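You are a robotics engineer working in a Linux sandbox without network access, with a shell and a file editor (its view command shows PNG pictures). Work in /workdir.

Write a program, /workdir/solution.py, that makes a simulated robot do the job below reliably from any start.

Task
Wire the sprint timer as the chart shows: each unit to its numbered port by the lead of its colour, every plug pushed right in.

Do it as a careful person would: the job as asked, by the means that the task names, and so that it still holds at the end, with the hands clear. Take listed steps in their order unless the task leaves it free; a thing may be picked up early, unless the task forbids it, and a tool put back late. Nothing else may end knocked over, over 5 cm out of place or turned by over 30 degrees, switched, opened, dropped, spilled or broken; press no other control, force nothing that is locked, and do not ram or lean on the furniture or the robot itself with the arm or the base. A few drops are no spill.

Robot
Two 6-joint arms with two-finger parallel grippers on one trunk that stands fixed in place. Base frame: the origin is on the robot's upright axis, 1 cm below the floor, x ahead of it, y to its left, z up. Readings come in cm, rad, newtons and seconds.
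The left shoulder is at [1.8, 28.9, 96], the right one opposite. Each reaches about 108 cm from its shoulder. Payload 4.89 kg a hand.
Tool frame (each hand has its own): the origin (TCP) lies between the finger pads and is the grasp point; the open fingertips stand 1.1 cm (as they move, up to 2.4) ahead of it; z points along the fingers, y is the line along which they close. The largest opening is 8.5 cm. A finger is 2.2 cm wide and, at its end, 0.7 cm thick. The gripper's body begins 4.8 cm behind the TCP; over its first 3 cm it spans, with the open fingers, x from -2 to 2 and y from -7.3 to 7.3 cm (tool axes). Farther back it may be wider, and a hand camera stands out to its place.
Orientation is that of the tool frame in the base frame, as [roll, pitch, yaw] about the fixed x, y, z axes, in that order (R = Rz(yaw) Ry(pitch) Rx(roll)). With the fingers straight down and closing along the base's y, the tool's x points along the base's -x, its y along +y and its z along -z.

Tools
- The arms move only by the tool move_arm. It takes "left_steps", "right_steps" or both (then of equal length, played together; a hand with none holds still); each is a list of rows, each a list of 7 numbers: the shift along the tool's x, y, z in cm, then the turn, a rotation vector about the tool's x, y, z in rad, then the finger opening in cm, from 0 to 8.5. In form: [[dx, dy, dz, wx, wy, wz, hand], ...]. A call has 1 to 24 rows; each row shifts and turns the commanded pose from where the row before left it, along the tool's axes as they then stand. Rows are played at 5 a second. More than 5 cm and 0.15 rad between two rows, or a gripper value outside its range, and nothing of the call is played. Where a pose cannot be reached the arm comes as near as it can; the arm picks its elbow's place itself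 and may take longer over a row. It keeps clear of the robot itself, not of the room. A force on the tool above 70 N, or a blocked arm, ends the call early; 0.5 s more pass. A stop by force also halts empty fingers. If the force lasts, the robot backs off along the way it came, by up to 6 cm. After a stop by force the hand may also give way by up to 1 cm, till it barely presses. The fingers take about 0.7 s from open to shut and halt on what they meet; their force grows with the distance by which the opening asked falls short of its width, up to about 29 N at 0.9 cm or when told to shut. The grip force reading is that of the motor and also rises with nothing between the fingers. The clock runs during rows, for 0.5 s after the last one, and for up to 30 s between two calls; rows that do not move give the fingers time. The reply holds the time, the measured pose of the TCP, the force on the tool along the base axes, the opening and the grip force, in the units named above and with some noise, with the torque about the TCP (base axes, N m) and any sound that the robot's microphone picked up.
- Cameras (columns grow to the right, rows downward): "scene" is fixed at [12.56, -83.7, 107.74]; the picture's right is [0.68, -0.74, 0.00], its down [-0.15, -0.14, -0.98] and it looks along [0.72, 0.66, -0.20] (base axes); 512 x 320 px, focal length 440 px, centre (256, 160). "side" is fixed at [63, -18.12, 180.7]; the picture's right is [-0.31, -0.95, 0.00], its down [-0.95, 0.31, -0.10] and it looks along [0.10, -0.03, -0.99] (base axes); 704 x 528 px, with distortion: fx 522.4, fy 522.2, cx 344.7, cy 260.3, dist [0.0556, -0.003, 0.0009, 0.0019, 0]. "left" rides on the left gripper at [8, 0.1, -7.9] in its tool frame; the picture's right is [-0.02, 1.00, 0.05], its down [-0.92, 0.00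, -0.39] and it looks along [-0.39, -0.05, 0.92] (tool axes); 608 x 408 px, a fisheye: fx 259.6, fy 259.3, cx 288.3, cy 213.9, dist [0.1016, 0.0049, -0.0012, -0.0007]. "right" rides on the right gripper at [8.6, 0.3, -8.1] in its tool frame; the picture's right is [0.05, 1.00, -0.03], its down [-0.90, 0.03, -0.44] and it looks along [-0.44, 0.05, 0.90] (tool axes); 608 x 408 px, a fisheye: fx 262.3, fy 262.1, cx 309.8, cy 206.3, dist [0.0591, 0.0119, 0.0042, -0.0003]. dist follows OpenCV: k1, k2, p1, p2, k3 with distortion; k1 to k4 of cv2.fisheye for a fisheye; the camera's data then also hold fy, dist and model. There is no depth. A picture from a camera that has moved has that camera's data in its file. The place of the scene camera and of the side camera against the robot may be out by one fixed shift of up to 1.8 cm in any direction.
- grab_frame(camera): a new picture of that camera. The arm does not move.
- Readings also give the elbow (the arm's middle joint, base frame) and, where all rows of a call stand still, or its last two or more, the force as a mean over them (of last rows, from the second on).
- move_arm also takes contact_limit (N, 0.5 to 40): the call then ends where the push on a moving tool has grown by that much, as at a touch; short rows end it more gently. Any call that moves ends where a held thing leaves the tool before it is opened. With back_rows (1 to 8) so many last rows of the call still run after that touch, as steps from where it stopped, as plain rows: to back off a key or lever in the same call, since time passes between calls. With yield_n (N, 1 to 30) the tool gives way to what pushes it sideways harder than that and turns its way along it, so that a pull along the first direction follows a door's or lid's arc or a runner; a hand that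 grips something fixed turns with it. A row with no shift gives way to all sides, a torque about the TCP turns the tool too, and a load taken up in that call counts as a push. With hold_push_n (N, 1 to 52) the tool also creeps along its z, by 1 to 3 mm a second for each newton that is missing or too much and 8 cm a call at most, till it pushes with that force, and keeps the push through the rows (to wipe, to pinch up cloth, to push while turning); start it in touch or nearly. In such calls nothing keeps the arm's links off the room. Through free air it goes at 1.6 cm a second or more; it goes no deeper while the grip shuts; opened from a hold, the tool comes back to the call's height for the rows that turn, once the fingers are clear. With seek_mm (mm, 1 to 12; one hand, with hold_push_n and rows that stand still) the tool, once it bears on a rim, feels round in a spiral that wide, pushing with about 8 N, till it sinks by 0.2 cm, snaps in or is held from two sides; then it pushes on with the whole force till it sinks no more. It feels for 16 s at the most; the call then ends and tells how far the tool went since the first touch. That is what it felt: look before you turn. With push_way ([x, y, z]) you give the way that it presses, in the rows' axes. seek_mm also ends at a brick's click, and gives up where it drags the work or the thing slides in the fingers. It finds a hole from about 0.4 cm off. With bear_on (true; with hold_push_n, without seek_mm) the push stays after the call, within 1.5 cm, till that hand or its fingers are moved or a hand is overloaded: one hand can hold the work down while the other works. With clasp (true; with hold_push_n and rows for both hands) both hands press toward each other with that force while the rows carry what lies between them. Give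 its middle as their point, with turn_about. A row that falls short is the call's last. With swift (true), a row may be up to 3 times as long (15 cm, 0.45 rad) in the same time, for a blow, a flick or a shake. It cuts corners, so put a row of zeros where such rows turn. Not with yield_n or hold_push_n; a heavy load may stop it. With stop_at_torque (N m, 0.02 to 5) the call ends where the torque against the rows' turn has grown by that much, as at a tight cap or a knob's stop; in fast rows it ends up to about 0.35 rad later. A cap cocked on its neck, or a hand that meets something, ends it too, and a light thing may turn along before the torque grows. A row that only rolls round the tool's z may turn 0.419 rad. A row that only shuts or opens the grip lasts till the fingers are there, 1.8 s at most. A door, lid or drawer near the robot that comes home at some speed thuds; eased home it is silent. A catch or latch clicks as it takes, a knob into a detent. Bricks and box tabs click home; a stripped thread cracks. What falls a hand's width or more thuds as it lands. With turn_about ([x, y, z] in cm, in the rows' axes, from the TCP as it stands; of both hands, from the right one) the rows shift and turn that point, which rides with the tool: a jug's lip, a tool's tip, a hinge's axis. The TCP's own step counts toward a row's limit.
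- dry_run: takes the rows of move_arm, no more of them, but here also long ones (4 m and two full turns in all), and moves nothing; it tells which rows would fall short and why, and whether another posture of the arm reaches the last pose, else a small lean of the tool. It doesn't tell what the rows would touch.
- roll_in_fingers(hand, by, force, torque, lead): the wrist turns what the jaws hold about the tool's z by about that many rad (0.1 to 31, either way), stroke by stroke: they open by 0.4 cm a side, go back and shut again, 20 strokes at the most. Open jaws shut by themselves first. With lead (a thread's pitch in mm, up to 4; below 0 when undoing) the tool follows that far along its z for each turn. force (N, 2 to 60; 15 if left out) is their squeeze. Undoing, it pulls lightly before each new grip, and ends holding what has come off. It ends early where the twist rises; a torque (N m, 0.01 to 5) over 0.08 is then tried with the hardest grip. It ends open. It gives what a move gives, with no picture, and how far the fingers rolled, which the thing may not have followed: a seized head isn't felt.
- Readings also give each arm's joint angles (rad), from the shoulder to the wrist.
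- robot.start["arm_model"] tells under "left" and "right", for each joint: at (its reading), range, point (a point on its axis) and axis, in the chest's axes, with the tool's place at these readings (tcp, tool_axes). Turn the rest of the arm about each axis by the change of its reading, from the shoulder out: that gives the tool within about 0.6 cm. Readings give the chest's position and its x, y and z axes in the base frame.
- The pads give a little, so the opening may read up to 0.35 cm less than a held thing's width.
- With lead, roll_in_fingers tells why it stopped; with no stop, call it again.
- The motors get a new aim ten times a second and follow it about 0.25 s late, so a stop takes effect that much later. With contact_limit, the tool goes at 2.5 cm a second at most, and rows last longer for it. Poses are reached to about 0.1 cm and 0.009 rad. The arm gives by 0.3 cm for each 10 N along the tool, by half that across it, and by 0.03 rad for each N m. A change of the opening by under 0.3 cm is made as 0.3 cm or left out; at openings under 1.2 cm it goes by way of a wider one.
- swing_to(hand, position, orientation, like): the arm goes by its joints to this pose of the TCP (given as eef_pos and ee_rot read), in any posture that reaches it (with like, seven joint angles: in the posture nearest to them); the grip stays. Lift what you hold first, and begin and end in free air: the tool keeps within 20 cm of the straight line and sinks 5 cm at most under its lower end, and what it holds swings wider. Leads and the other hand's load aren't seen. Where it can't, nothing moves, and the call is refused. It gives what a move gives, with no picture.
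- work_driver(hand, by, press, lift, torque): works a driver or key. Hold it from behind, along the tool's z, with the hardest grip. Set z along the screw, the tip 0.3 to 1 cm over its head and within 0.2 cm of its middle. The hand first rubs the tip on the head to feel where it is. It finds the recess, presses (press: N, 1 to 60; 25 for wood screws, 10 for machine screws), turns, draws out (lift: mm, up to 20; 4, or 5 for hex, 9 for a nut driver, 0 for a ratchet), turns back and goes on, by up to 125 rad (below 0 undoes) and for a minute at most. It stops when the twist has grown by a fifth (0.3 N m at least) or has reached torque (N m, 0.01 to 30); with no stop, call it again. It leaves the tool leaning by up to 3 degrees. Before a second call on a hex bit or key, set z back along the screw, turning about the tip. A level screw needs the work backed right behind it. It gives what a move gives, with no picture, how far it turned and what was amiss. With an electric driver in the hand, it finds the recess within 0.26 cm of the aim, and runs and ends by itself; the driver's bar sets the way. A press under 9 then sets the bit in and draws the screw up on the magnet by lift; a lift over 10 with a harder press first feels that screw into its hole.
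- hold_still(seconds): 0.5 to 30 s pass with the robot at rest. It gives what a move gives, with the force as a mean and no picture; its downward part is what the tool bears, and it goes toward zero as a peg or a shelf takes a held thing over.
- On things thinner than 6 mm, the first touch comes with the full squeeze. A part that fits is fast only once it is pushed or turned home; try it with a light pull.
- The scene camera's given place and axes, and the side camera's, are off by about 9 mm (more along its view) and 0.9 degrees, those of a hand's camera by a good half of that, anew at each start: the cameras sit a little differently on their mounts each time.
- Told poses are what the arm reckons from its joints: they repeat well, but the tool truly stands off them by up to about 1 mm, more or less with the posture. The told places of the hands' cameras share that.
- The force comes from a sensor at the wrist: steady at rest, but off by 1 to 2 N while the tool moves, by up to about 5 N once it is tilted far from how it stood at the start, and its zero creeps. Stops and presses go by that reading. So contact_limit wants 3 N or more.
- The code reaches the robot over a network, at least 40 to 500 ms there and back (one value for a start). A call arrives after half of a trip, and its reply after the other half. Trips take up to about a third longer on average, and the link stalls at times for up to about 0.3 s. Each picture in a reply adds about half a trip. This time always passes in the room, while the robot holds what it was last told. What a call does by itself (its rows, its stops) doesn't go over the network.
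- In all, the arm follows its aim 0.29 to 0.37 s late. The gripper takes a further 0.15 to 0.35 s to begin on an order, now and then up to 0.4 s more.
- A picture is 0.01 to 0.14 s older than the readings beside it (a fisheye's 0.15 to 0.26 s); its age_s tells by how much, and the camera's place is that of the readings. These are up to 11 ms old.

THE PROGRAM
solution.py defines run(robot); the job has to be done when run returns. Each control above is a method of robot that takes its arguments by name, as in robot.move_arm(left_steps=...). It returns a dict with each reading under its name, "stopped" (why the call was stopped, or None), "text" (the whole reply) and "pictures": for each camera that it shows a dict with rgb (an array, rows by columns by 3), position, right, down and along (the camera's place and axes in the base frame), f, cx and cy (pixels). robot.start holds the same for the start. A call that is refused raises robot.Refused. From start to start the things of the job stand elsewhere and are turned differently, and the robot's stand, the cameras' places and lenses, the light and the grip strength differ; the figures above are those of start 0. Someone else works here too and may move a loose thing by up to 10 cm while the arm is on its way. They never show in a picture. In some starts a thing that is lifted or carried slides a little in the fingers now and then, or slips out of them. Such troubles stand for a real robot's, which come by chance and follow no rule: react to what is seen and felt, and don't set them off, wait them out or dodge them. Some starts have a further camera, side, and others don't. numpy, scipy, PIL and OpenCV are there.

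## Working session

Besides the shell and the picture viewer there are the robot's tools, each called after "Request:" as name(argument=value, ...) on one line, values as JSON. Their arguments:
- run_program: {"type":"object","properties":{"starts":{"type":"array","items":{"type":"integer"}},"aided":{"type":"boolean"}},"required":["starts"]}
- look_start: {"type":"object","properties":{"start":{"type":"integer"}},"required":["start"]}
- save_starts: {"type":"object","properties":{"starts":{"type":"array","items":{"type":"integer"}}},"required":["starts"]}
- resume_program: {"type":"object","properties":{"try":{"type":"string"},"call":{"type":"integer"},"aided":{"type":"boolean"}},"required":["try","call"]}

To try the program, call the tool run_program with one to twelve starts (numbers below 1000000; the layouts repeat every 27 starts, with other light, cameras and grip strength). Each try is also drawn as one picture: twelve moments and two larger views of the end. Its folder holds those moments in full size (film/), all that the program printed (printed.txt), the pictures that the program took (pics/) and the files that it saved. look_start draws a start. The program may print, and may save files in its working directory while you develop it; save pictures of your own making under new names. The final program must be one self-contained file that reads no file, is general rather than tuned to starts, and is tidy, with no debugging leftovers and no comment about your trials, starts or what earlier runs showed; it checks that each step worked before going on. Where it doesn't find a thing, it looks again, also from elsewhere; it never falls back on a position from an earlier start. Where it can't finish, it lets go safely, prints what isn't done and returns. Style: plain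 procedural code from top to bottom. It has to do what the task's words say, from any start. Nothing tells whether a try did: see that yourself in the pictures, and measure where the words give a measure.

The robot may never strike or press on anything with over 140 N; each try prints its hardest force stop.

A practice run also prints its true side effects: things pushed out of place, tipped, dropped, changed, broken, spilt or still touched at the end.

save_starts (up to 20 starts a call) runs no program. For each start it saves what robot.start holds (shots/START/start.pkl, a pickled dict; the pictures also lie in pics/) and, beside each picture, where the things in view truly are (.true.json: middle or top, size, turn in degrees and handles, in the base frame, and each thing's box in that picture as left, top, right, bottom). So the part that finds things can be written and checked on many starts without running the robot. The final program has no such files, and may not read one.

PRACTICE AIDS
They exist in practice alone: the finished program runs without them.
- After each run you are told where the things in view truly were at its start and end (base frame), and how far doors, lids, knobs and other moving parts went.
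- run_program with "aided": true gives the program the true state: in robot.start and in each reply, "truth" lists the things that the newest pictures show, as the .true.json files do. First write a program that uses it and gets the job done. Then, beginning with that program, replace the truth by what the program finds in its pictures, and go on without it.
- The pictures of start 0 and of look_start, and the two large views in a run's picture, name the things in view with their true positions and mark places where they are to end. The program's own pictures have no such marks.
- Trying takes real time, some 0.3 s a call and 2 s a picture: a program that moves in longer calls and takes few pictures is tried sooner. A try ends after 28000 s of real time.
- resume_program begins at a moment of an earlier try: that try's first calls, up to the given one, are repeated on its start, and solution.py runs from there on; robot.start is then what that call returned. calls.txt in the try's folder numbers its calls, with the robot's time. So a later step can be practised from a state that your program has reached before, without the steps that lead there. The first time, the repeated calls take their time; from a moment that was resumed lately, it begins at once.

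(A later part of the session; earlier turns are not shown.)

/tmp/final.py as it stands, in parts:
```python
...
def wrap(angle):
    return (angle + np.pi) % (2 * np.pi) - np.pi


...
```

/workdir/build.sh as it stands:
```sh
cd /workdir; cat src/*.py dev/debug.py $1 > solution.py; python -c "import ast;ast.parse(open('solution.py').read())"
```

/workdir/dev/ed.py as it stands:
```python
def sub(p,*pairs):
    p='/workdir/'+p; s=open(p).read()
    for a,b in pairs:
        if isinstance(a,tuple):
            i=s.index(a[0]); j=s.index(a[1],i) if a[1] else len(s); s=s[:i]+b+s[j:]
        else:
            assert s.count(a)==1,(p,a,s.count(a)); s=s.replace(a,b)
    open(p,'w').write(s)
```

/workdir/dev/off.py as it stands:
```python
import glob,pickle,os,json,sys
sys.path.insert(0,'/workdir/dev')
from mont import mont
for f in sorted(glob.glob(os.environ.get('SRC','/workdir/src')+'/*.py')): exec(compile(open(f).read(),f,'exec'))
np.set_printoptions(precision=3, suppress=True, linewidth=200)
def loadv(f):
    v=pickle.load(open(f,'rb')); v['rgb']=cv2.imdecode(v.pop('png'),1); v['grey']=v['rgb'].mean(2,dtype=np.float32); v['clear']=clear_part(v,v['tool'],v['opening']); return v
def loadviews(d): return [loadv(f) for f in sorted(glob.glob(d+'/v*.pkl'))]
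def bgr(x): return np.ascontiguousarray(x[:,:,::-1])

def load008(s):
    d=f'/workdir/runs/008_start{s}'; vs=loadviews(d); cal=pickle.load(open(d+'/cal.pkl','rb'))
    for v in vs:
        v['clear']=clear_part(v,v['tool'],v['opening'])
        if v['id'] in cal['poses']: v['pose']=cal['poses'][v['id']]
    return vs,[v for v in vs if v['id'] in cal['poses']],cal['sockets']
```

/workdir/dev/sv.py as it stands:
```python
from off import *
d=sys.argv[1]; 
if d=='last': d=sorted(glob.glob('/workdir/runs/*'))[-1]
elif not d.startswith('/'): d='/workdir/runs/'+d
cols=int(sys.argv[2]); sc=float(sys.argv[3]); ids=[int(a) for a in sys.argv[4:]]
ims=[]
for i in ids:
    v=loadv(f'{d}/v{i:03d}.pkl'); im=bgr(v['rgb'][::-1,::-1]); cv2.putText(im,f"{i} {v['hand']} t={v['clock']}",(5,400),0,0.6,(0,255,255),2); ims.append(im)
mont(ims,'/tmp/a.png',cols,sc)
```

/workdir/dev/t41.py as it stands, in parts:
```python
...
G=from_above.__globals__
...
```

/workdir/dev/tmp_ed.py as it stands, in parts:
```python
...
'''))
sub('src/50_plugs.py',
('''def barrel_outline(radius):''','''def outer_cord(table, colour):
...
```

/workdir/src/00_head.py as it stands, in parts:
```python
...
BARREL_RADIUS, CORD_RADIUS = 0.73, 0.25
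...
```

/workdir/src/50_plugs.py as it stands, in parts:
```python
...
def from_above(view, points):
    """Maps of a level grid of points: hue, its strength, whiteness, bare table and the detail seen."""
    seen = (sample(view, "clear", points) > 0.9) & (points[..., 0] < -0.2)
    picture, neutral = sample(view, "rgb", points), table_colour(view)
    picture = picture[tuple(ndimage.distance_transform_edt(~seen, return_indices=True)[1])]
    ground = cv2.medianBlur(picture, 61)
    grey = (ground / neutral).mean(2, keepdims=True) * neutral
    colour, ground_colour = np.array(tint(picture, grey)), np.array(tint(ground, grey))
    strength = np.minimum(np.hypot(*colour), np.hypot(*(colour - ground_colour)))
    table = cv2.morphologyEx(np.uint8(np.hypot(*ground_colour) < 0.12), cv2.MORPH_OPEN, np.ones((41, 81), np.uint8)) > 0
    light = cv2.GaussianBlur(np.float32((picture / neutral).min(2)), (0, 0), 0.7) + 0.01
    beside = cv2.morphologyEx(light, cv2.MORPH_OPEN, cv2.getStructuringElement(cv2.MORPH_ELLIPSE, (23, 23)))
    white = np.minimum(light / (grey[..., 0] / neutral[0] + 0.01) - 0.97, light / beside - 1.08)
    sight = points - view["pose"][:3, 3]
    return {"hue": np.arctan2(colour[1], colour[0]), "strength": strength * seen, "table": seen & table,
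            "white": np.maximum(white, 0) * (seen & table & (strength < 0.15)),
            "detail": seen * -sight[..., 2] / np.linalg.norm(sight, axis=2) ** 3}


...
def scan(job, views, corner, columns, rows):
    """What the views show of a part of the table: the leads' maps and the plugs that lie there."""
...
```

```bash
cd /workdir/dev && cp -r ../src ../old/src028 && cat > t42.py <<'E'
from t41 import *
def two(f):
    v=loadv(f)
    if v['by']!='overview' or v['hand']!='left' or v['id']%3: return None
    w=loadv(f[:-7]+f"{v['id']+1:03d}.pkl"); res=[]
    for fn in (old,new):
        G['from_above']=fn
        job=pickle.loads(pickle.dumps(v['job']))
        res.append(scan(job,[v,w],np.array([0.0,62.0,BARREL_RADIUS]),1240,400)['plugs'])
    return f,res
if __name__=='__main__':
    fs=sorted(glob.glob('../runs/01[3457]_*/v*.pkl')+glob.glob('../runs/028*/v*.pkl'))
    with mp.Pool(2) as P: R=[r for r in P.map(two,fs,8) if r]
    print(len(R))
    for f,(a,b) in R:
        for src,dst,tag in ((a,b,'old'),(b,a,'new')):
            for q in src:
                if q['score']<0.65: continue
                m=[r for r in dst if r['colour']==q['colour'] and np.linalg.norm(r['place']-q['place'])<0.3 and abs(wrap(r['heading']-q['heading']))<0.15]
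                if not m or m[0]['score']<q['score']-0.04: print(f[8:],tag,q['colour'],q['place'].round(),round(q['score'],2),m and round(m[0]['score'],2))
E
time python t42.py
python - <<'E'
from ed import sub
sub('src/50_plugs.py',('''    white = np.minimum(light / (grey[..., 0] / neutral[0] + 0.01) - 0.97, light / beside - 1.08)
''','''    paleness = light / (grey[..., 0] / neutral[0] + 0.01)
    strength, white = strength / np.maximum(paleness, 1) ** 2, np.minimum(paleness - 0.97, light / beside - 1.08)
'''))
E
awk 'length>120' ../src/*.py
```

```text
140
real	4m37.437s
user	8m58.769s
sys	0m8.023s
```

```bash
cd /workdir && sh build.sh && tail -3 solution.py | cut -c1-100
```

```text
spy(before=lambda job, hand, index: job.update(checked=index))("socket_gap")
spy(lambda w, job, *a: (job.update(wiring=w), log("WIRING", w)))("read_chart")
spy(lambda r, job: log("END", r, job["setbacks"], job["reply"]["clock"], f"cpu {time.process_time():
```

Request:
run_program(starts=[220,224,226,227,228,229,230,231,234,216,217,218])

```text
start 220: the program ran to its end; ended at 1993 s after 759 calls; force stops 0; side effects: none; picture: runs/029_start220/film.png
truly, at the start (base frame, cm): green lead middle [51.1, -9.7, 71.4]; green plug middle [50.9, 7.3, 74.3], turned -14.0 degrees; green plug middle [54.9, 6.3, 74.3], turned -12.0 degrees; red lead middle [52.8, 46.0, 74.1]; red plug middle [55.6, 28.6, 74.3], turned -166.0 degrees; red plug middle [59.8, 30.1, 74.3], turned -162.0 degrees; yellow lead middle [51.4, 46.9, 74.3]; yellow plug middle [47.5, 30.0, 74.3], turned 173.0 degrees; yellow plug middle [51.5, 29.4, 74.3], turned 174.0 degrees; white lead middle [77.6, -6.5, 73.9]; white plug middle [71.0, 9.6, 74.3], turned 16.0 degrees; white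 plug middle [74.9, 10.7, 74.3], turned 16.0 degrees; blue lead middle [57.6, 44.4, 74.0]; blue plug middle [66.6, 29.0, 74.3], turned -146.0 degrees; blue plug middle [69.5, 32.2, 74.3], turned -142.0 degrees; orange lead middle [63.7, -17.6, 73.9]
truly, at the end (base frame, cm): green lead middle [58.1, 37.7, 75.4]; green plug middle [67.9, 56.5, 77.6], turned -79.0 degrees; green plug middle [74.6, 26.4, 77.6], turned -77.0 degrees; red lead middle [65.8, 29.5, 76.9]; red plug middle [70.0, 47.3, 77.6], turned -77.0 degrees; red plug middle [73.7, 30.7, 77.6], turned -77.0 degrees; yellow lead middle [66.5, 22.4, 75.9]; yellow plug middle [76.4, 17.8, 77.6], turned -77.0 degrees; yellow plug middle [72.1, 38.0, 77.6], turned -77.0 degrees; white lead middle [68.9, -4.4, 75.0]; white plug middle [80.1, 1.9, 77.6], turned -78.0 degrees; white plug middle [78.5, 9.2, 77.6], turned -77.0 degrees; blue lead middle [68.6, 8.7, 75.8]; blue plug middle [82.0, -7.4, 77.6], turned -77.0 degrees; blue plug middle [77.5, 13.5, 77.6], turned -78.0 degrees; orange lead middle [65.8, -1.5, 74.9]
All plugs are home.

start 224: the program ran to its end; ended at 1549 s after 574 calls; force stops 0; side effects: none; picture: runs/029_start224/film.png
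truly, at the start (base frame, cm): green lead middle [50.4, -36.2, 74.9]; green plug middle [53.5, -19.0, 75.3], turned -17.0 degrees; green plug middle [57.4, -20.2, 75.3], turned -17.0 degrees; red lead middle [67.4, 17.8, 74.9]; red plug middle [64.0, 0.7, 75.3], turned 176.0 degrees; red plug middle [68.0, 0.4, 75.3], turned 176.0 degrees; yellow lead middle [60.9, 16.2, 74.9]; yellow plug middle [55.5, -0.3, 75.3], turned 169.0 degrees; yellow plug middle [59.4, -1.1, 75.3], turned 169.0 degrees; white lead middle [66.7, -47.1, 74.9]; white plug middle [68.1, -29.7, 75.3], turned -11.0 degrees; white plug middle [72.1, -30.5, 75.3], turned -11.0 degrees; blue lead middle [78.5, 1.1, 74.9]; blue plug middle [70.3, -12.7, 75.3], turned 134.0 degrees; blue plug middle [73.0, -15.5, 75.3], turned 134.0 degrees; orange lead middle [61.9, -39.4, 74.9]
truly, at the end (base frame, cm): green lead middle [67.8, 6.9, 76.2]; green plug middle [84.4, 20.6, 78.6], turned -97.0 degrees; green plug middle [80.3, -10.0, 78.6], turned -98.0 degrees; red lead middle [65.9, 6.2, 75.8]; red plug middle [80.9, -5.7, 78.6], turned -98.0 degrees; red plug middle [83.1, 11.2, 78.6], turned -98.0 degrees; yellow lead middle [65.7, -4.1, 76.5]; yellow plug middle [79.1, -18.7, 78.6], turned -98.0 degrees; yellow plug middle [81.9, 1.7, 78.6], turned -97.0 degrees; white lead middle [66.0, -38.3, 75.9]; white plug middle [77.0, -34.9, 78.6], turned -97.0 degrees; white plug middle [78.0, -27.5, 78.6], turned -97.0 degrees; blue lead middle [61.3, -32.9, 75.8]; blue plug middle [75.8, -44.3, 78.6], turned -98.0 degrees; blue plug middle [78.6, -23.1, 78.6], turned -97.0 degrees; orange lead middle [63.5, -32.5, 76.2]
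All plugs are home.

start 226: the program ran to its end; ended at 1851 s after 644 calls; force stops 0; side effects: none; picture: runs/029_start226/film.png
truly, at the start (base frame, cm): green lead middle [59.0, -1.7, 73.6]; green plug middle [51.2, 13.9, 74.1], turned 20.0 degrees; green plug middle [55.1, 15.2, 74.1], turned 20.0 degrees; red lead middle [54.5, 45.2, 73.6]; red plug middle [56.1, 27.8, 74.1], turned -168.0 degrees; red plug middle [60.0, 28.7, 74.1], turned -168.0 degrees; yellow lead middle [45.2, 55.5, 73.6]; yellow plug middle [46.1, 38.0, 74.1], turned -170.0 degrees; yellow plug middle [50.1, 38.7, 74.1], turned -170.0 degrees; white lead middle [74.9, -1.5, 73.6]; white plug middle [68.1, 13.9, 74.1], turned 29.0 degrees; white plug middle [71.7, 15.9, 74.1], turned 29.0 degrees; blue lead middle [64.0, 45.2, 73.6]; blue plug middle [64.5, 27.8, 74.1], turned -172.0 degrees; blue plug middle [68.4, 28.3, 74.1], turned -172.0 degrees; orange lead middle [68.8, -5.8, 73.6]
truly, at the end (base frame, cm): green lead middle [62.1, 44.3, 75.4]; green plug middle [73.1, 32.4, 77.4], turned -76.0 degrees; green plug middle [65.5, 62.3, 77.4], turned -75.0 degrees; red lead middle [55.9, 39.6, 75.1]; red plug middle [67.9, 53.1, 77.4], turned -76.0 degrees; red plug middle [72.1, 36.7, 77.4], turned -76.0 degrees; yellow lead middle [58.1, 30.8, 75.0]; yellow plug middle [70.1, 43.9, 77.4], turned -76.0 degrees; yellow plug middle [75.2, 23.9, 77.4], turned -76.0 degrees; white lead middle [67.4, 1.7, 74.8]; white plug middle [77.5, 15.4, 77.4], turned -76.0 degrees; white plug middle [79.3, 8.1, 77.4], turned -76.0 degrees; blue lead middle [64.3, 11.5, 75.1]; blue plug middle [81.6, -1.1, 77.4], turned -76.0 degrees; blue plug middle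 [76.4, 19.6, 77.4], turned -76.0 degrees; orange lead middle [64.3, 5.1, 74.9]
All plugs are home.

start 227: the program ran to its end; ended at 1738 s after 650 calls; force stops 0; side effects: none; picture: runs/029_start227/film.png
truly, at the start (base frame, cm): green lead middle [69.3, -30.3, 74.2]; green plug middle [65.5, -13.3, 74.6], turned 6.0 degrees; green plug middle [69.6, -12.9, 74.6], turned 6.0 degrees; red lead middle [65.1, 37.1, 74.2]; red plug middle [67.5, 19.9, 74.6], turned -166.0 degrees; red plug middle [71.4, 20.9, 74.6], turned -165.0 degrees; yellow lead middle [63.5, 23.8, 74.3]; yellow plug middle [60.3, 8.2, 74.6], turned -176.0 degrees; yellow plug middle [63.5, 5.2, 74.6], turned 173.0 degrees; white lead middle [82.5, -29.7, 74.2]; white plug middle [79.0, -12.6, 74.6], turned 5.0 degrees; white plug middle [83.0, -12.3, 74.6], turned 5.0 degrees; blue lead middle [75.4, 21.8, 74.2]; blue plug middle [76.5, 4.4, 74.6], turned -170.0 degrees; blue plug middle [80.4, 5.1, 74.6], turned -170.0 degrees; orange lead middle [70.6, -21.5, 74.2]
truly, at the end (base frame, cm): green lead middle [68.9, 26.0, 75.8]; green plug middle [83.4, 41.9, 77.9], turned -88.0 degrees; green plug middle [84.7, 11.0, 77.9], turned -87.0 degrees; red lead middle [68.3, 23.6, 75.2]; red plug middle [84.5, 15.4, 77.9], turned -88.0 degrees; red plug middle [83.9, 32.4, 77.9], turned -88.0 degrees; yellow lead middle [69.4, 14.1, 75.2]; yellow plug middle [85.0, 2.2, 77.9], turned -88.0 degrees; yellow plug middle [84.3, 22.9, 77.9], turned -88.0 degrees; white lead middle [70.9, -16.3, 75.3]; white plug middle [85.6, -14.1, 77.9], turned -88.0 degrees; white plug middle [85.3, -6.6, 77.9], turned -88.0 degrees; blue lead middle [73.4, -13.0,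 76.9]; blue plug middle [86.0, -23.6, 77.9], turned -88.0 degrees; blue plug middle [85.1, -2.2, 77.9], turned -88.0 degrees; orange lead middle [75.8, -8.1, 76.4]
All plugs are home.

start 228: the program ran to its end; ended at 1774 s after 596 calls; force stops 0; side effects: none; picture: runs/029_start228/film.png
truly, at the start (base frame, cm): green lead middle [55.9, -25.8, 74.6]; green plug middle [55.4, -8.3, 74.9], turned -6.0 degrees; green plug middle [59.3, -8.7, 75.0], turned -5.0 degrees; red lead middle [64.8, 27.2, 74.5]; red plug middle [63.4, 9.8, 74.9], turned -178.0 degrees; red plug middle [67.4, 9.9, 74.9], turned -178.0 degrees; yellow lead middle [53.0, 28.6, 74.5]; yellow plug middle [55.0, 11.3, 74.9], turned -167.0 degrees; yellow plug middle [58.9, 12.2, 74.9], turned -167.0 degrees; white lead middle [76.3, -17.4, 74.5]; white plug middle [73.2, -0.3, 74.9], turned 3.0 degrees; white plug middle [77.2, 0.0, 74.9], turned 3.0 degrees; blue lead middle [75.4, 28.9, 74.5]; blue plug middle [72.2, 13.0, 74.9], turned 156.0 degrees; blue plug middle [75.8, 11.4, 74.9], turned 156.0 degrees; orange lead middle [60.2, -17.5, 74.5]
truly, at the end (base frame, cm): green lead middle [70.4, 27.0, 76.5]; green plug middle [79.7, 39.0, 78.2], turned -89.0 degrees; green plug middle [80.5, 8.1, 78.2], turned -89.0 degrees; red lead middle [65.0, 25.8, 75.6]; red plug middle [80.2, 12.5, 78.2], turned -88.0 degrees; red plug middle [79.8, 29.5, 78.2], turned -88.0 degrees; yellow lead middle [70.0, 17.2, 76.4]; yellow plug middle [80.6, -0.7, 78.2], turned -89.0 degrees; yellow plug middle [80.2, 20.0, 78.2], turned -89.0 degrees; white lead middle [65.1, -16.9, 75.7]; white plug middle [81.0, -17.0, 78.2], turned -89.0 degrees; white plug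 middle [80.9, -9.5, 78.2], turned -88.0 degrees; blue lead middle [64.9, -16.4, 75.7]; blue plug middle [81.3, -26.5, 78.2], turned -89.0 degrees; blue plug middle [80.8, -5.1, 78.2], turned -89.0 degrees; orange lead middle [69.0, -16.4, 76.1]
All plugs are home.

start 229: the program ran to its end; ended at 1591 s after 614 calls; force stops 0; side effects: none; picture: runs/029_start229/film.png
truly, at the start (base frame, cm): green lead middle [60.3, -30.8, 74.1]; green plug middle [57.5, -13.6, 74.5], turned 3.0 degrees; green plug middle [61.5, -13.4, 74.5], turned 3.0 degrees; red lead middle [69.0, 21.6, 74.1]; red plug middle [68.2, 4.2, 74.5], turned -176.0 degrees; red plug middle [72.2, 4.4, 74.5], turned -176.0 degrees; yellow lead middle [61.7, 25.5, 74.1]; yellow plug middle [58.0, 8.4, 74.5], turned 174.0 degrees; yellow plug middle [61.9, 8.0, 74.5], turned 174.0 degrees; white lead middle [78.1, -23.7, 74.1]; white plug middle [77.9, -6.3, 74.5], turned -6.0 degrees; white plug middle [82.0, -6.7, 74.5], turned -6.0 degrees; blue lead middle [80.4, 22.3, 74.1]; blue plug middle [78.2, 5.6, 74.5], turned 167.0 degrees; blue plug middle [82.0, 4.7, 74.5], turned 167.0 degrees; orange lead middle [65.8, -22.4, 74.0]
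truly, at the end (base frame, cm): green lead middle [72.5, 15.1, 75.4]; green plug middle [87.0, 33.2, 77.8], turned -93.0 degrees; green plug middle [85.2, 2.4, 77.8], turned -93.0 degrees; red lead middle [74.6, 20.5, 75.4]; red plug middle [85.4, 6.8, 77.8], turned -94.0 degrees; red plug middle [86.5, 23.7, 77.8], turned -93.0 degrees; yellow lead middle [72.1, 10.3, 75.2]; yellow plug middle [84.7, -6.4, 77.8], turned -94.0 degrees; yellow plug middle [85.8, 14.3, 77.8], turned -94.0 degrees; white lead middle [74.7, -25.0, 75.3]; white plug middle [83.7, -22.7, 77.8], turned -93.0 degrees; white plug middle [84.1, -15.2, 77.8], turned -94.0 degrees; blue lead middle [72.7, -13.4, 76.0]; blue plug middle [83.1, -32.2, 77.8], turned -94.0 degrees; blue plug middle [84.4, -10.8, 77.8], turned -94.0 degrees; orange lead middle [71.4, -18.1, 75.6]
All plugs are home.

start 230: the program ran to its end; ended at 1355 s after 539 calls; force stops 0; side effects: none; picture: runs/029_start230/film.png
truly, at the start (base frame, cm): green lead middle [61.1, -23.0, 73.8]; green plug middle [58.0, -5.1, 74.2], turned 8.0 degrees; green plug middle [62.2, -6.5, 74.2], turned 5.0 degrees; red lead middle [71.8, 23.2, 74.0]; red plug middle [66.6, 6.9, 74.2], turned 161.0 degrees; red plug middle [70.3, 5.5, 74.2], turned 172.0 degrees; yellow lead middle [69.5, 25.6, 73.8]; yellow plug middle [58.4, 12.0, 74.2], turned 148.0 degrees; yellow plug middle [62.0, 10.0, 74.2], turned 148.0 degrees; white lead middle [67.7, -26.9, 73.8]; white plug middle [75.1, -10.7, 74.2], turned -24.0 degrees; white plug middle [78.3, -13.7, 74.2], turned -31.0 degrees; blue lead middle [82.0, 27.2, 73.8]; blue plug middle [78.1, 10.2, 74.2], turned 174.0 degrees; blue plug middle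 [82.0, 9.8, 74.2], turned 174.0 degrees; orange lead middle [68.4, -35.2, 73.9]
truly, at the end (base frame, cm): green lead middle [72.3, 14.9, 75.6]; green plug middle [85.6, 35.3, 77.5], turned -93.0 degrees; green plug middle [83.9, 4.4, 77.5], turned -93.0 degrees; red lead middle [70.6, 16.7, 75.2]; red plug middle [84.2, 8.8, 77.5], turned -93.0 degrees; red plug middle [85.0, 25.8, 77.5], turned -93.0 degrees; yellow lead middle [68.8, 10.3, 75.2]; yellow plug middle [83.4, -4.3, 77.5], turned -93.0 degrees; yellow plug middle [84.5, 16.3, 77.5], turned -93.0 degrees; white lead middle [70.6, -9.2, 75.1]; white plug middle [82.5, -20.6, 77.5], turned -93.0 degrees; white plug middle [82.9, -13.1, 77.5], turned -93.0 degrees; blue lead middle [74.6, -9.7, 76.2]; blue plug middle [82.1, -30.1, 77.5], turned -93.0 degrees; blue plug middle [83.2, -8.7, 77.5], turned -93.0 degrees; orange lead middle [67.5, -19.9, 74.9]
All plugs are home.

start 231: the program ran to its end; ended at 1500 s after 599 calls; force stops 0; side effects: none; picture: runs/029_start231/film.png
truly, at the start (base frame, cm): green lead middle [66.8, -27.7, 75.0]; green plug middle [62.1, -10.9, 75.4], turned 9.0 degrees; green plug middle [66.1, -10.3, 75.4], turned 9.0 degrees; red lead middle [75.9, 16.1, 75.0]; red plug middle [70.4, -0.5, 75.4], turned 168.0 degrees; red plug middle [74.4, -1.3, 75.4], turned 168.0 degrees; yellow lead middle [68.0, 21.1, 75.0]; yellow plug middle [61.3, 5.0, 75.4], turned 164.0 degrees; yellow plug middle [65.2, 3.9, 75.4], turned 164.0 degrees; white lead middle [79.1, -30.7, 75.0]; white plug middle [80.8, -13.4, 75.4], turned -12.0 degrees; white plug middle [84.8, -14.2, 75.4], turned -12.0 degrees; blue lead middle [85.3, 15.4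, 75.0]; blue plug middle [80.7, -1.1, 75.4], turned 166.0 degrees; blue plug middle [84.5, -2.1, 75.4], turned 166.0 degrees; orange lead middle [70.1, -42.2, 75.1]
truly, at the end (base frame, cm): green lead middle [75.2, 14.6, 77.1]; green plug middle [88.0, -1.7, 78.7], turned 87.0 degrees; green plug middle [89.5, 29.1, 78.7], turned -93.0 degrees; red lead middle [75.9, 9.5, 76.2]; red plug middle [88.2, 2.7, 78.7], turned -93.0 degrees; red plug middle [89.0, 19.6, 78.7], turned -92.0 degrees; yellow lead middle [74.5, 3.8, 76.2]; yellow plug middle [87.6, -10.5, 78.7], turned -93.0 degrees; yellow plug middle [88.6, 10.1, 78.7], turned -93.0 degrees; white lead middle [76.8, -31.5, 77.5]; white plug middle [86.7, -26.8, 78.7], turned -93.0 degrees; white plug middle [87.0, -19.3, 78.7], turned -93.0 degrees; blue lead middle [70.6, -26.8, 76.2]; blue plug middle [86.3, -36.3, 78.7], turned -93.0 degrees; blue plug middle [87.3, -14.9, 78.7], turned -93.0 degrees; orange lead middle [71.8, -25.5, 76.0]
All plugs are home.

start 234: the program ran to its end; ended at 145 s after 76 calls; force stops 0; side effects: none; picture: runs/029_start234/film.png
truly, at the start (base frame, cm): green lead middle [45.9, -46.6, 75.1]; green plug middle [48.3, -29.3, 75.5], turned -15.0 degrees; green plug middle [52.2, -30.4, 75.5], turned -15.0 degrees; red lead middle [72.0, 9.9, 75.1]; red plug middle [62.8, -4.9, 75.5], turned 155.0 degrees; red plug middle [66.4, -6.6, 75.5], turned 155.0 degrees; yellow lead middle [49.5, 0.4, 71.8]; yellow plug middle [53.1, -15.8, 75.5], turned 24.0 degrees; yellow plug middle [56.6, -13.8, 75.5], turned 25.0 degrees; white lead middle [62.9, -57.0, 75.1]; white plug middle [65.2, -39.7, 75.5], turned -20.0 degrees; white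 plug middle [69.1, -40.7, 75.5], turned -14.0 degrees; blue lead middle [77.5, -6.0, 75.1]; blue plug middle [69.5, -20.2, 75.5], turned 140.0 degrees; blue plug middle [72.5, -22.8, 75.5], turned 140.0 degrees; orange lead middle [59.4, -41.3, 75.1]
truly, at the end (base frame, cm): green lead middle [45.9, -46.6, 75.1]; green plug middle [48.3, -29.3, 75.5], turned -15.0 degrees; green plug middle [52.2, -30.4, 75.5], turned -15.0 degrees; red lead middle [72.0, 9.9, 75.1]; red plug middle [62.8, -4.9, 75.5], turned 155.0 degrees; red plug middle [66.4, -6.6, 75.5], turned 155.0 degrees; yellow lead middle [49.5, 0.4, 71.8]; yellow plug middle [53.1, -15.8, 75.5], turned 24.0 degrees; yellow plug middle [56.6, -13.8, 75.5], turned 25.0 degrees; white lead middle [62.9, -57.0, 75.1]; white plug middle [65.2, -39.7, 75.5], turned -20.0 degrees; white plug middle [69.1, -40.7, 75.5], turned -14.0 degrees; blue lead middle [77.5, -6.0, 75.1]; blue plug middle [69.5, -20.2, 75.5], turned 140.0 degrees; blue plug middle [72.5, -22.8, 75.5], turned 140.0 degrees; orange lead middle [59.4, -41.3, 75.1]
Not done: everything, as the chart could not be read

start 216: the program ran to its end; ended at 2168 s after 689 calls; force stops 0; side effects: none; picture: runs/029_start216/film.png
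truly, at the start (base frame, cm): green lead middle [62.4, -45.0, 74.4]; green plug middle [62.4, -27.6, 74.9], turned -7.0 degrees; green plug middle [66.5, -28.1, 74.9], turned -7.0 degrees; red lead middle [81.6, 5.3, 74.6]; red plug middle [75.0, -11.2, 74.9], turned 161.0 degrees; red plug middle [78.3, -11.3, 74.9], turned 162.0 degrees; yellow lead middle [72.7, 6.7, 74.4]; yellow plug middle [65.1, -9.0, 74.9], turned 161.0 degrees; yellow plug middle [68.9, -10.3, 74.9], turned 161.0 degrees; white lead middle [78.4, -50.9, 74.4]; white plug middle [78.4, -34.5, 74.9], turned 10.0 degrees; white plug middle [82.3, -33.8, 74.9], turned 11.0 degrees; blue lead middle [84.2, 6.4, 74.5]; blue plug middle [85.5, -10.8, 74.9], turned -174.0 degrees; blue plug middle [89.3, -10.4, 74.9], turned -176.0 degrees; orange lead middle [73.2, -40.4, 74.4]
truly, at the end (base frame, cm): green lead middle [80.3, -6.8, 76.1]; green plug middle [97.4, 9.1, 78.2], turned -103.0 degrees; green plug middle [90.4, -21.0, 78.2], turned -102.0 degrees; red lead middle [82.1, -13.6, 76.8]; red plug middle [91.6, -16.8, 78.2], turned -103.0 degrees; red plug middle [95.3, -0.2, 78.2], turned -102.0 degrees; yellow lead middle [75.2, -16.6, 75.7]; yellow plug middle [89.5, -25.3, 78.2], turned -103.0 degrees; yellow plug middle [93.2, -9.4, 78.2], turned -103.0 degrees; white lead middle [71.4, -44.6, 75.4]; white plug middle [86.7, -38.2, 78.2], turned -103.0 degrees; white plug middle [85.0, -45.5, 78.2], turned -103.0 degrees; blue lead middle [79.6, -33.4, 77.1]; blue plug middle [87.6, -33.9, 78.2], turned -103.0 degrees; blue plug middle [82.9, -54.7, 78.2], turned -104.0 degrees; orange lead middle [72.5, -43.3, 75.6]
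All plugs are home.

start 217: the program ran to its end; ended at 1847 s after 624 calls; force stops 0; side effects: none; picture: runs/029_start217/film.png
truly, at the start (base frame, cm): green lead middle [37.0, -51.5, 73.8]; green plug middle [42.6, -35.0, 74.4], turned -27.0 degrees; green plug middle [46.2, -36.8, 74.4], turned -27.0 degrees; red lead middle [63.4, 2.8, 74.1]; red plug middle [57.9, -13.5, 74.4], turned 166.0 degrees; red plug middle [61.8, -14.7, 74.4], turned 166.0 degrees; yellow lead middle [59.3, -10.8, 74.0]; yellow plug middle [47.0, -23.0, 74.4], turned 142.0 degrees; yellow plug middle [50.1, -25.7, 74.4], turned 142.0 degrees; white lead middle [55.0, -46.3, 74.0]; white plug middle [63.5, -31.1, 74.4], turned -36.0 degrees; white plug middle [66.9, -33.5, 74.4], turned -36.0 degrees; blue lead middle [76.0, 5.8, 74.0]; blue plug middle [70.2, -10.7, 74.4], turned 167.0 degrees; blue plug middle [74.1, -11.6, 74.4], turned 167.0 degrees; orange lead middle [52.1, -42.3, 74.2]
truly, at the end (base frame, cm): green lead middle [67.0, -0.2, 75.3]; green plug middle [81.7, 9.5, 77.7], turned -104.0 degrees; green plug middle [74.3, -20.5, 77.7], turned -104.0 degrees; red lead middle [63.9, -2.1, 75.0]; red plug middle [75.3, -16.2, 77.7], turned -104.0 degrees; red plug middle [79.5, 0.2, 77.7], turned -104.0 degrees; yellow lead middle [63.4, -13.4, 75.6]; yellow plug middle [77.2, -9.0, 77.7], turned -104.0 degrees; yellow plug middle [72.1, -29.1, 77.7], turned -104.0 degrees; white lead middle [53.6, -40.7, 75.0]; white plug middle [68.2, -44.9, 77.7], turned -104.0 degrees; white plug middle [70.1, -37.6, 77.7], turned -104.0 degrees; blue lead middle [54.9, -40.0, 75.7]; blue plug middle [71.1, -33.3, 77.7], turned -104.0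 degrees; blue plug middle [66.0, -54.1, 77.7], turned -104.0 degrees; orange lead middle [56.1, -41.2, 75.2]
All plugs are home.

start 218: the program ran to its end; ended at 2689 s after 946 calls; force stops 0; side effects: none; picture: runs/029_start218/film.png
truly, at the start (base frame, cm): green lead middle [53.0, -31.4, 74.4]; green plug middle [51.0, -14.0, 74.9], turned 0.0 degrees; green plug middle [55.0, -14.0, 74.9], turned 0.0 degrees; red lead middle [60.5, 19.6, 74.6]; red plug middle [60.9, 2.5, 74.9], turned -172.0 degrees; red plug middle [64.9, 3.1, 74.9], turned -173.0 degrees; yellow lead middle [57.9, 33.0, 74.7]; yellow plug middle [54.0, 16.0, 74.9], turned 175.0 degrees; yellow plug middle [57.6, 15.7, 74.9], turned 175.0 degrees; white lead middle [70.5, -22.9, 74.4]; white plug middle [69.7, -5.5, 74.9], turned -4.0 degrees; white plug middle [73.7, -5.8, 74.9], turned -4.0 degrees; blue lead middle [63.6, 26.9, 74.6]; blue plug middle [70.5, 11.6, 74.9], turned -150.0 degrees; blue plug middle [74.4, 12.5, 74.9], turned -148.0 degrees; orange lead middle [61.0, -25.4, 74.4]
truly, at the end (base frame, cm): green lead middle [63.8, 15.7, 75.7]; green plug middle [78.4, 33.7, 78.2], turned -90.0 degrees; green plug middle [78.0, 2.8, 78.2], turned -90.0 degrees; red lead middle [66.4, 7.1, 76.0]; red plug middle [78.1, 7.2, 78.2], turned -90.0 degrees; red plug middle [78.3, 24.2, 78.2], turned -90.0 degrees; yellow lead middle [53.7, -8.5, 74.3]; yellow plug middle [45.7, -2.6, 60.2], turned -77.0 degrees; yellow plug middle [44.3, -17.3, 68.0], turned 88.0 degrees; white lead middle [67.0, -26.5, 76.2]; white plug middle [77.8, -22.3, 78.2], turned -91.0 degrees; white plug middle [77.9, -14.8, 78.2], turned -91.0 degrees; blue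 lead middle [67.2, -12.1, 76.8]; blue plug middle [77.7, -31.8, 78.2], turned -91.0 degrees; blue plug middle [77.8, -10.4, 78.2], turned -91.0 degrees; orange lead middle [65.1, -21.2, 75.7]
Not done: the yellow lead at its unit; the yellow lead at its port
```

```bash
cd /workdir/dev && cat ../src/40_chart.py && grep look ../runs/029_start234/log.txt | tail -12; grep -v "^   mv" ../runs/029_start234/log.txt | tail -3
```

```text
# ---------------------------------------------------------------- reading the chart

def find_bars(picture):
    """The left and right ends of the chart's coloured lines, from the top down."""
    paper = cv2.medianBlur(cv2.dilate(picture, np.ones((15, 15), np.uint8)), 61)
    labels, count = ndimage.label((np.hypot(*tint(picture, paper)) > 0.11) & (paper.min(2) > 30))
    bars = []
    for label in range(1, count + 1):
        spots = np.argwhere(labels == label)[:, ::-1]
        if len(spots) > 100:
            spread, axes = np.linalg.eigh(np.cov(spots.T))
            half = axes[:, 1] * np.sign(axes[0, 1]) * np.sqrt(3 * spread[1])
            if half[0] > max(20, 2 * abs(half[1])) and spread[1] > 20 * spread[0]:
                bars.append([spots.mean(0) - half, spots.mean(0) + half])
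    bars = np.array(sorted(bars, key=lambda bar: bar[0][1])).reshape(-1, 2, 2)
    alike = [np.abs(bars - bar)[:, :, 0].max(1) < 0.3 * (bar[1, 0] - bar[0, 0]) for bar in bars]
    return bars[max(alike, key=np.sum)] if alike else bars


def flat_chart(view):
    """The chart's rows seen squarely, each ROW high, with the lines in the middle third; or None."""
    picture = sample(view, "rgb", grid(np.array([22.0, 35.0, 36.0]), -0.1 * Y, -0.1 * Z, 700, 380))
    bars = find_bars(picture)
    if len(bars) not in (LEADS - 1, LEADS):
        return None
    best, chart = 0.25, None
    for rows in itertools.combinations(range(LEADS), len(bars)):
        ends = np.array([(side * BAR, (row + 0.5) * ROW) for row in rows for side in (1.25, 2.25)])
        warp = cv2.findHomography(bars.reshape(-1, 2), ends)[0]
        if warp is None or np.abs(cv2.perspectiveTransform(bars, warp).reshape(-1, 2) - ends).max() > 0.2 * ROW:
            continue
        strips = cv2.warpPerspective(picture, warp, (int(3.5 * BAR), LEADS * ROW)).reshape(LEADS, ROW, -1, 3)
        paper = np.median(strips[:, :, int(1.4 * BAR):int(2.1 * BAR)])
        boxes = np.percentile(strips[:, :, int(2.35 * BAR):int(2.9 * BAR)], 45, axis=(1, 2, 3))
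        if 1 - boxes.max() / paper > best:
            best, chart = 1 - boxes.max() / paper, strips
    return chart


def socket_label(views, socket, width, top):
    """The writing over a socket, cut out of the view that shows it best."""
    points = grid(socket + [0.15, width / 2, top], -0.04 * Y, -0.04 * Z, int(width / 0.04), int((top - 1.45) / 0.04))
    sights = [points.mean((0, 1)) - view["pose"][:3, 3] for view in views]
    detail = [sight[0] / (sight @ sight) * sample(view, "clear", points).mean() ** 20
              for view, sight in zip(views, sights)]
    return sample(views[int(np.argmax(detail))], "grey", points)


def likeness(strips, labels, widths, heights):
    """How well each label is found in each strip of the chart, at the size that suits best."""
    scores = np.zeros((len(strips), len(labels)))
    for (column, label), size in itertools.product(enumerate(labels), itertools.product(widths, heights)):
        pattern = cv2.GaussianBlur(cv2.resize(label, size, interpolation=cv2.INTER_AREA), (0, 0), 0.8)
        found = [cv2.matchTemplate(strip, pattern, cv2.TM_CCOEFF_NORMED).max() for strip in strips]
        scores[:, column] = np.maximum(scores[:, column], found)
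    return scores


def pair_off(scores):
    """The best column for each row, no column twice, and by how much that beats any other choice."""
    rows, columns = linear_sum_assignment(scores, maximize=True)
    others = []
    for barred in zip(rows, columns):
        rest_scores = scores.copy()
        rest_scores[barred] = -9
        others.append(rest_scores[linear_sum_assignment(rest_scores, maximize=True)].sum())
    return columns, scores[rows, columns].sum() - max(others)


def line_colours(chart):
    """How well each colour's name suits the line in each row of the chart."""
    lines = np.median(chart[:, :, int(1.4 * BAR):int(2.1 * BAR)], axis=2)
    red, green = tint(lines, np.median(lines, axis=1, keepdims=True))
    red, green = (part[:, ROW // 2 - 3:ROW // 2 + 4].mean(1) for part in (red, green))
    vivid = np.clip(np.hypot(red, green) / 0.15, 0, 1)
    return np.array([1 - vivid if hue is None else vivid * np.cos(np.arctan2(green, red) - hue * DEG)
                     for hue in HUES.values()]).T


def read_chart(job, views, sockets):
    """For each colour the two sockets that its lead joins; None if the chart can't be read."""
    order = np.argsort(np.abs(sockets[:, 1]))
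    ports, units = order[:LEADS], order[LEADS:]
    names = [socket_label(views, sockets[index], 7.2, 3.0) for index in units]
    numbers = [socket_label(views, sockets[index], 1.8, 4.05) for index in ports]
    evidence = []
    for (x, y, z, heading, tilt), hand in itertools.product(CHART_POSES, HANDS[::-1]):
        park(job, OTHER[hand])
        go_near(job, hand, np.array([x, y * SIDE[hand], z]), heading * SIDE[hand], tilt)
        chart = flat_chart(look(job, hand))
        if chart is None:
            continue
        grey = chart.mean(3, dtype=np.float32)
        evidence.append([line_colours(chart),
                         likeness(grey[:, :, :int(1.3 * BAR)], names, range(122, 144, 3), (27, 30, 33)),
                         likeness(grey[:, :, int(2.7 * BAR):3 * BAR], numbers, (13, 15, 17), (19, 21, 23))])
        choices, margins = zip(*(pair_off(scores) for scores in np.mean(evidence, 0)))
        if len(evidence) > 1 and min(margins) > 0.2 / len(evidence) ** 2:
            return {list(HUES)[colour]: [int(units[name]), int(ports[number])]
                    for colour, name, number in zip(*choices)}
    return None
   look 11 right survey 54.2
   look 12 right survey 59.9
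   look 13 right survey 64.3
   look 14 right survey 67.4
   look 15 right read_chart 72.4
   look 16 left read_chart 82.8
   look 17 right read_chart 92.8
   look 18 left read_chart 102.3
   look 19 right read_chart 111.7
   look 20 left read_chart 121.3
   look 21 right read_chart 130.9
   look 22 left read_chart 140.2
   look 22 left read_chart 140.2
WIRING None
END ['everything, as the chart could not be read'] {'red': 0, 'orange': 0, 'yellow': 0, 'green': 0, 'blue': 0, 'white': 0} 140.2 cpu 9
```

```bash
cd /workdir/dev && python lg.py 029_start218 | cut -c1-260
```

```text
== 029_start218
  ok v18:green(-27,-12,90)>11 
v23 green none CORD green(-20,0,87) r shift c19 o0.0 (0,0,0) CORD green(-20,0,87) r shift c18 o0.0 (0,0,0) w0.32
  ok v26:green(-19,-3,21)>7 
v31 white(-5,-3,87)s0.98>3 r shift c12 o-0.3 (0,0,-15) w1.41 LAY (-18,0,138)
  ok v34:white(-9,-1,66)>2 v39:white(-18,-6,93)>3 v44:red(-14,8,-81)>10 v49:red(-18,8,-72)>8 
v54 orange(-13,-4,84)s0.89>0 r shift c14 o-3.0 (0,0,0) d-4 w0.67 LAY (-11,1,77) NO:drag
  ok v57:orange(-16,-2,48)>0 v62:orange(-12,-2,78)>6 
v67 blue(-5,17,-57)s1.03>4 l shift c15 o2.9 (0,20,15) d5 w0.63 LAY (-12,7,-101)
  ok v70:blue(-12,9,-105)>4 
v75 blue(-6,-2,120)s0.57>1 r shift c-1 o-0.7 (0,-15,-8) d-4
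v78 blue(-9,11,96)s0.58>1 r shift c9 o-3.0 (0,0,0) d-4
v81 blue(-6,-2,120)s0.57>1 r shift c2 o-3.0 (0,0,-15) d-4
v84 blue none CORD blue(-20,18,-85) l shift c14 o0.0 (0,0,0) d-4 CORD blue(-20,18,-85) l shift c18 o0.0 (0,0,0) d-4 w0.21
v91 yellow(-33,8,-111)s0.68>9 l FIRM c-17 o-0.3 (0,12,0)
v98 yellow(-33,8,-111)s0.64>9 l shift c-4 o2.9 (0,0,0)
v105 yellow none CORD None CORD yellow(-27,13,-15) l shift c11 o0.0 (0,0,0) d-4 CORD yellow(-27,13,-10) l shift c16 o0.0 (0,0,0) d-4 w0.23
v112 yellow none CORD None CORD yellow(-29,19,-20) l shift c12 o0.0 (0,0,0) d-4 CORD yellow(-27,17,-50) l shift c13 o0.0 (0,0,0) d-4 w0.21
v119 yellow none CORD None CORD yellow(-29,19,-35) l shift c18 o0.0 (0,0,0) d-4 CORD yellow(-29,19,-45) l shift c23 o0.0 (0,0,0) d-4 w0.23
v124 yellow(-21,11,30)s0.58>9 l shift c6 o4.3 (0,0,0) d5
v129 yellow(-21,11,27)s0.57>9 l shift c7 o4.3 (0,0,0) d5
v136 yellow none CORD None CORD yellow(-29,20,-45) l shift c23 o0.0 (0,0,0) d-4 CORD yellow(-29,20,-45) l shift c29 o0.0 (0,0,0) d-4 w0.23
v141 yellow none CORD None CORD yellow(-29,23,-50) l shift c12 o0.0 (0,0,0) d-4 CORD yellow(-29,23,-50) l shift c17 o0.0 (0,0,0) d-4 w0.23
v144 yellow(-23,19,-60)s0.57>9 l FIRM c-6 o-0.7 (0,12,0) d-4
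  ok v147:blue(-13,-4,-33)>1 
v152 yellow(-29,-3,174)s0.59>9 l FIRM c-18 o-0.3 (0,12,0)
v155 yellow(-29,-3,174)s0.59>9 l shift c3 o4.3 (0,0,0) d5
v158 yellow(-13,-5,6)s0.58>9 l shift c6 o3.6 (0,0,0) d5
v161 yellow(-13,-5,6)s0.56>9 l shift c7 o3.6 (0,0,0) d5
v164 yellow none CORD None CORD yellow(-27,-0,-15) r shift c11 o0.0 (0,0,0) CORD yellow(-24,-1,-15) r shift c12 o0.0 (0,0,0) w0.23
v167 yellow(-25,-4,162)s0.57>9 l FIRM c-9 o-0.3 (0,12,0) d-4
v170 yellow(-22,-5,177)s0.56>9 l FIRM c-9 o-0.3 (0,12,0) d-4
v173 yellow(-25,-4,162)s0.58>9 l shift c4 o-3.0 (0,0,0) d-4
v176 yellow(-16,-5,0)s0.59>9 l shift c7 o-3.0 (0,0,0) d-4
v179 yellow(-16,-5,0)s0.60>9 l shift c7 o-3.0 (0,0,0) d-4
v182 yellow none CORD None CORD yellow(-19,-5,-0) r shift c15 o0.0 (0,0,0) d-4 CORD yellow(-19,-6,-10) r shift c16 o0.0 (0,0,0) d-4 w0.21
v185 yellow(-27,-11,-159)s0.59>9 l FIRM c-15 o-0.3 (0,12,0)
v188 yellow(-17,-8,9)s0.59>9 l FIRM c-10 o-0.3 (0,12,0) d-4
v191 yellow(-17,-8,9)s0.60>9 l shift c4 o-3.0 (0,0,0) d-4
v194 yellow(-27,-11,-159)s0.59>9 l shift c-2 o4.3 (0,0,0) 
END ['the yellow lead at its unit', 'the yellow lead at its port'] {'red': 0, 'orange': 1, 'yellow': 25, 'green': 1, 'blue': 5, 'white': 1} 2685.4 cpu 197
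```

```bash
cd /workdir/dev && python sv.py 029_start234 3 0.9 15 16 17 18 19 20 && cp /tmp/a.png /tmp/b.png; cat ov.py; python ov.py 029_start218 3 0.5 16 125
```

```text
# overview sequence of a run as ortho maps: ov.py run [cols] [scale] [from] [to]
from off import *
d='/workdir/runs/'+sys.argv[1]; cols=int(sys.argv[2]) if len(sys.argv)>2 else 4; sc=float(sys.argv[3]) if len(sys.argv)>3 else 0.4
a=int(sys.argv[4]) if len(sys.argv)>4 else 0; b=int(sys.argv[5]) if len(sys.argv)>5 else 999
def ortho(l,r):
    pts=grid(np.array([5,55,0.73]),-0.1*Y,-0.1*X,1100,440); out=[]
    for v in (l,r): out.append(np.clip(sample(v,'rgb',pts)/table_colour(v)*130,0,255).astype(np.uint8))
    im=bgr(np.hstack([out[0][:,:550],out[1][:,550:]])); cv2.putText(im,f"v{l['id']}",(5,430),0,1.4,(0,255,255),3); return im
vs=[v for v in loadviews(d) if v['by']=='overview' and a<=v['id']<=b]
mont([ortho(l,r) for l,r in zip(vs[::2],vs[1::2])],'/tmp/a.png',cols,sc)
```

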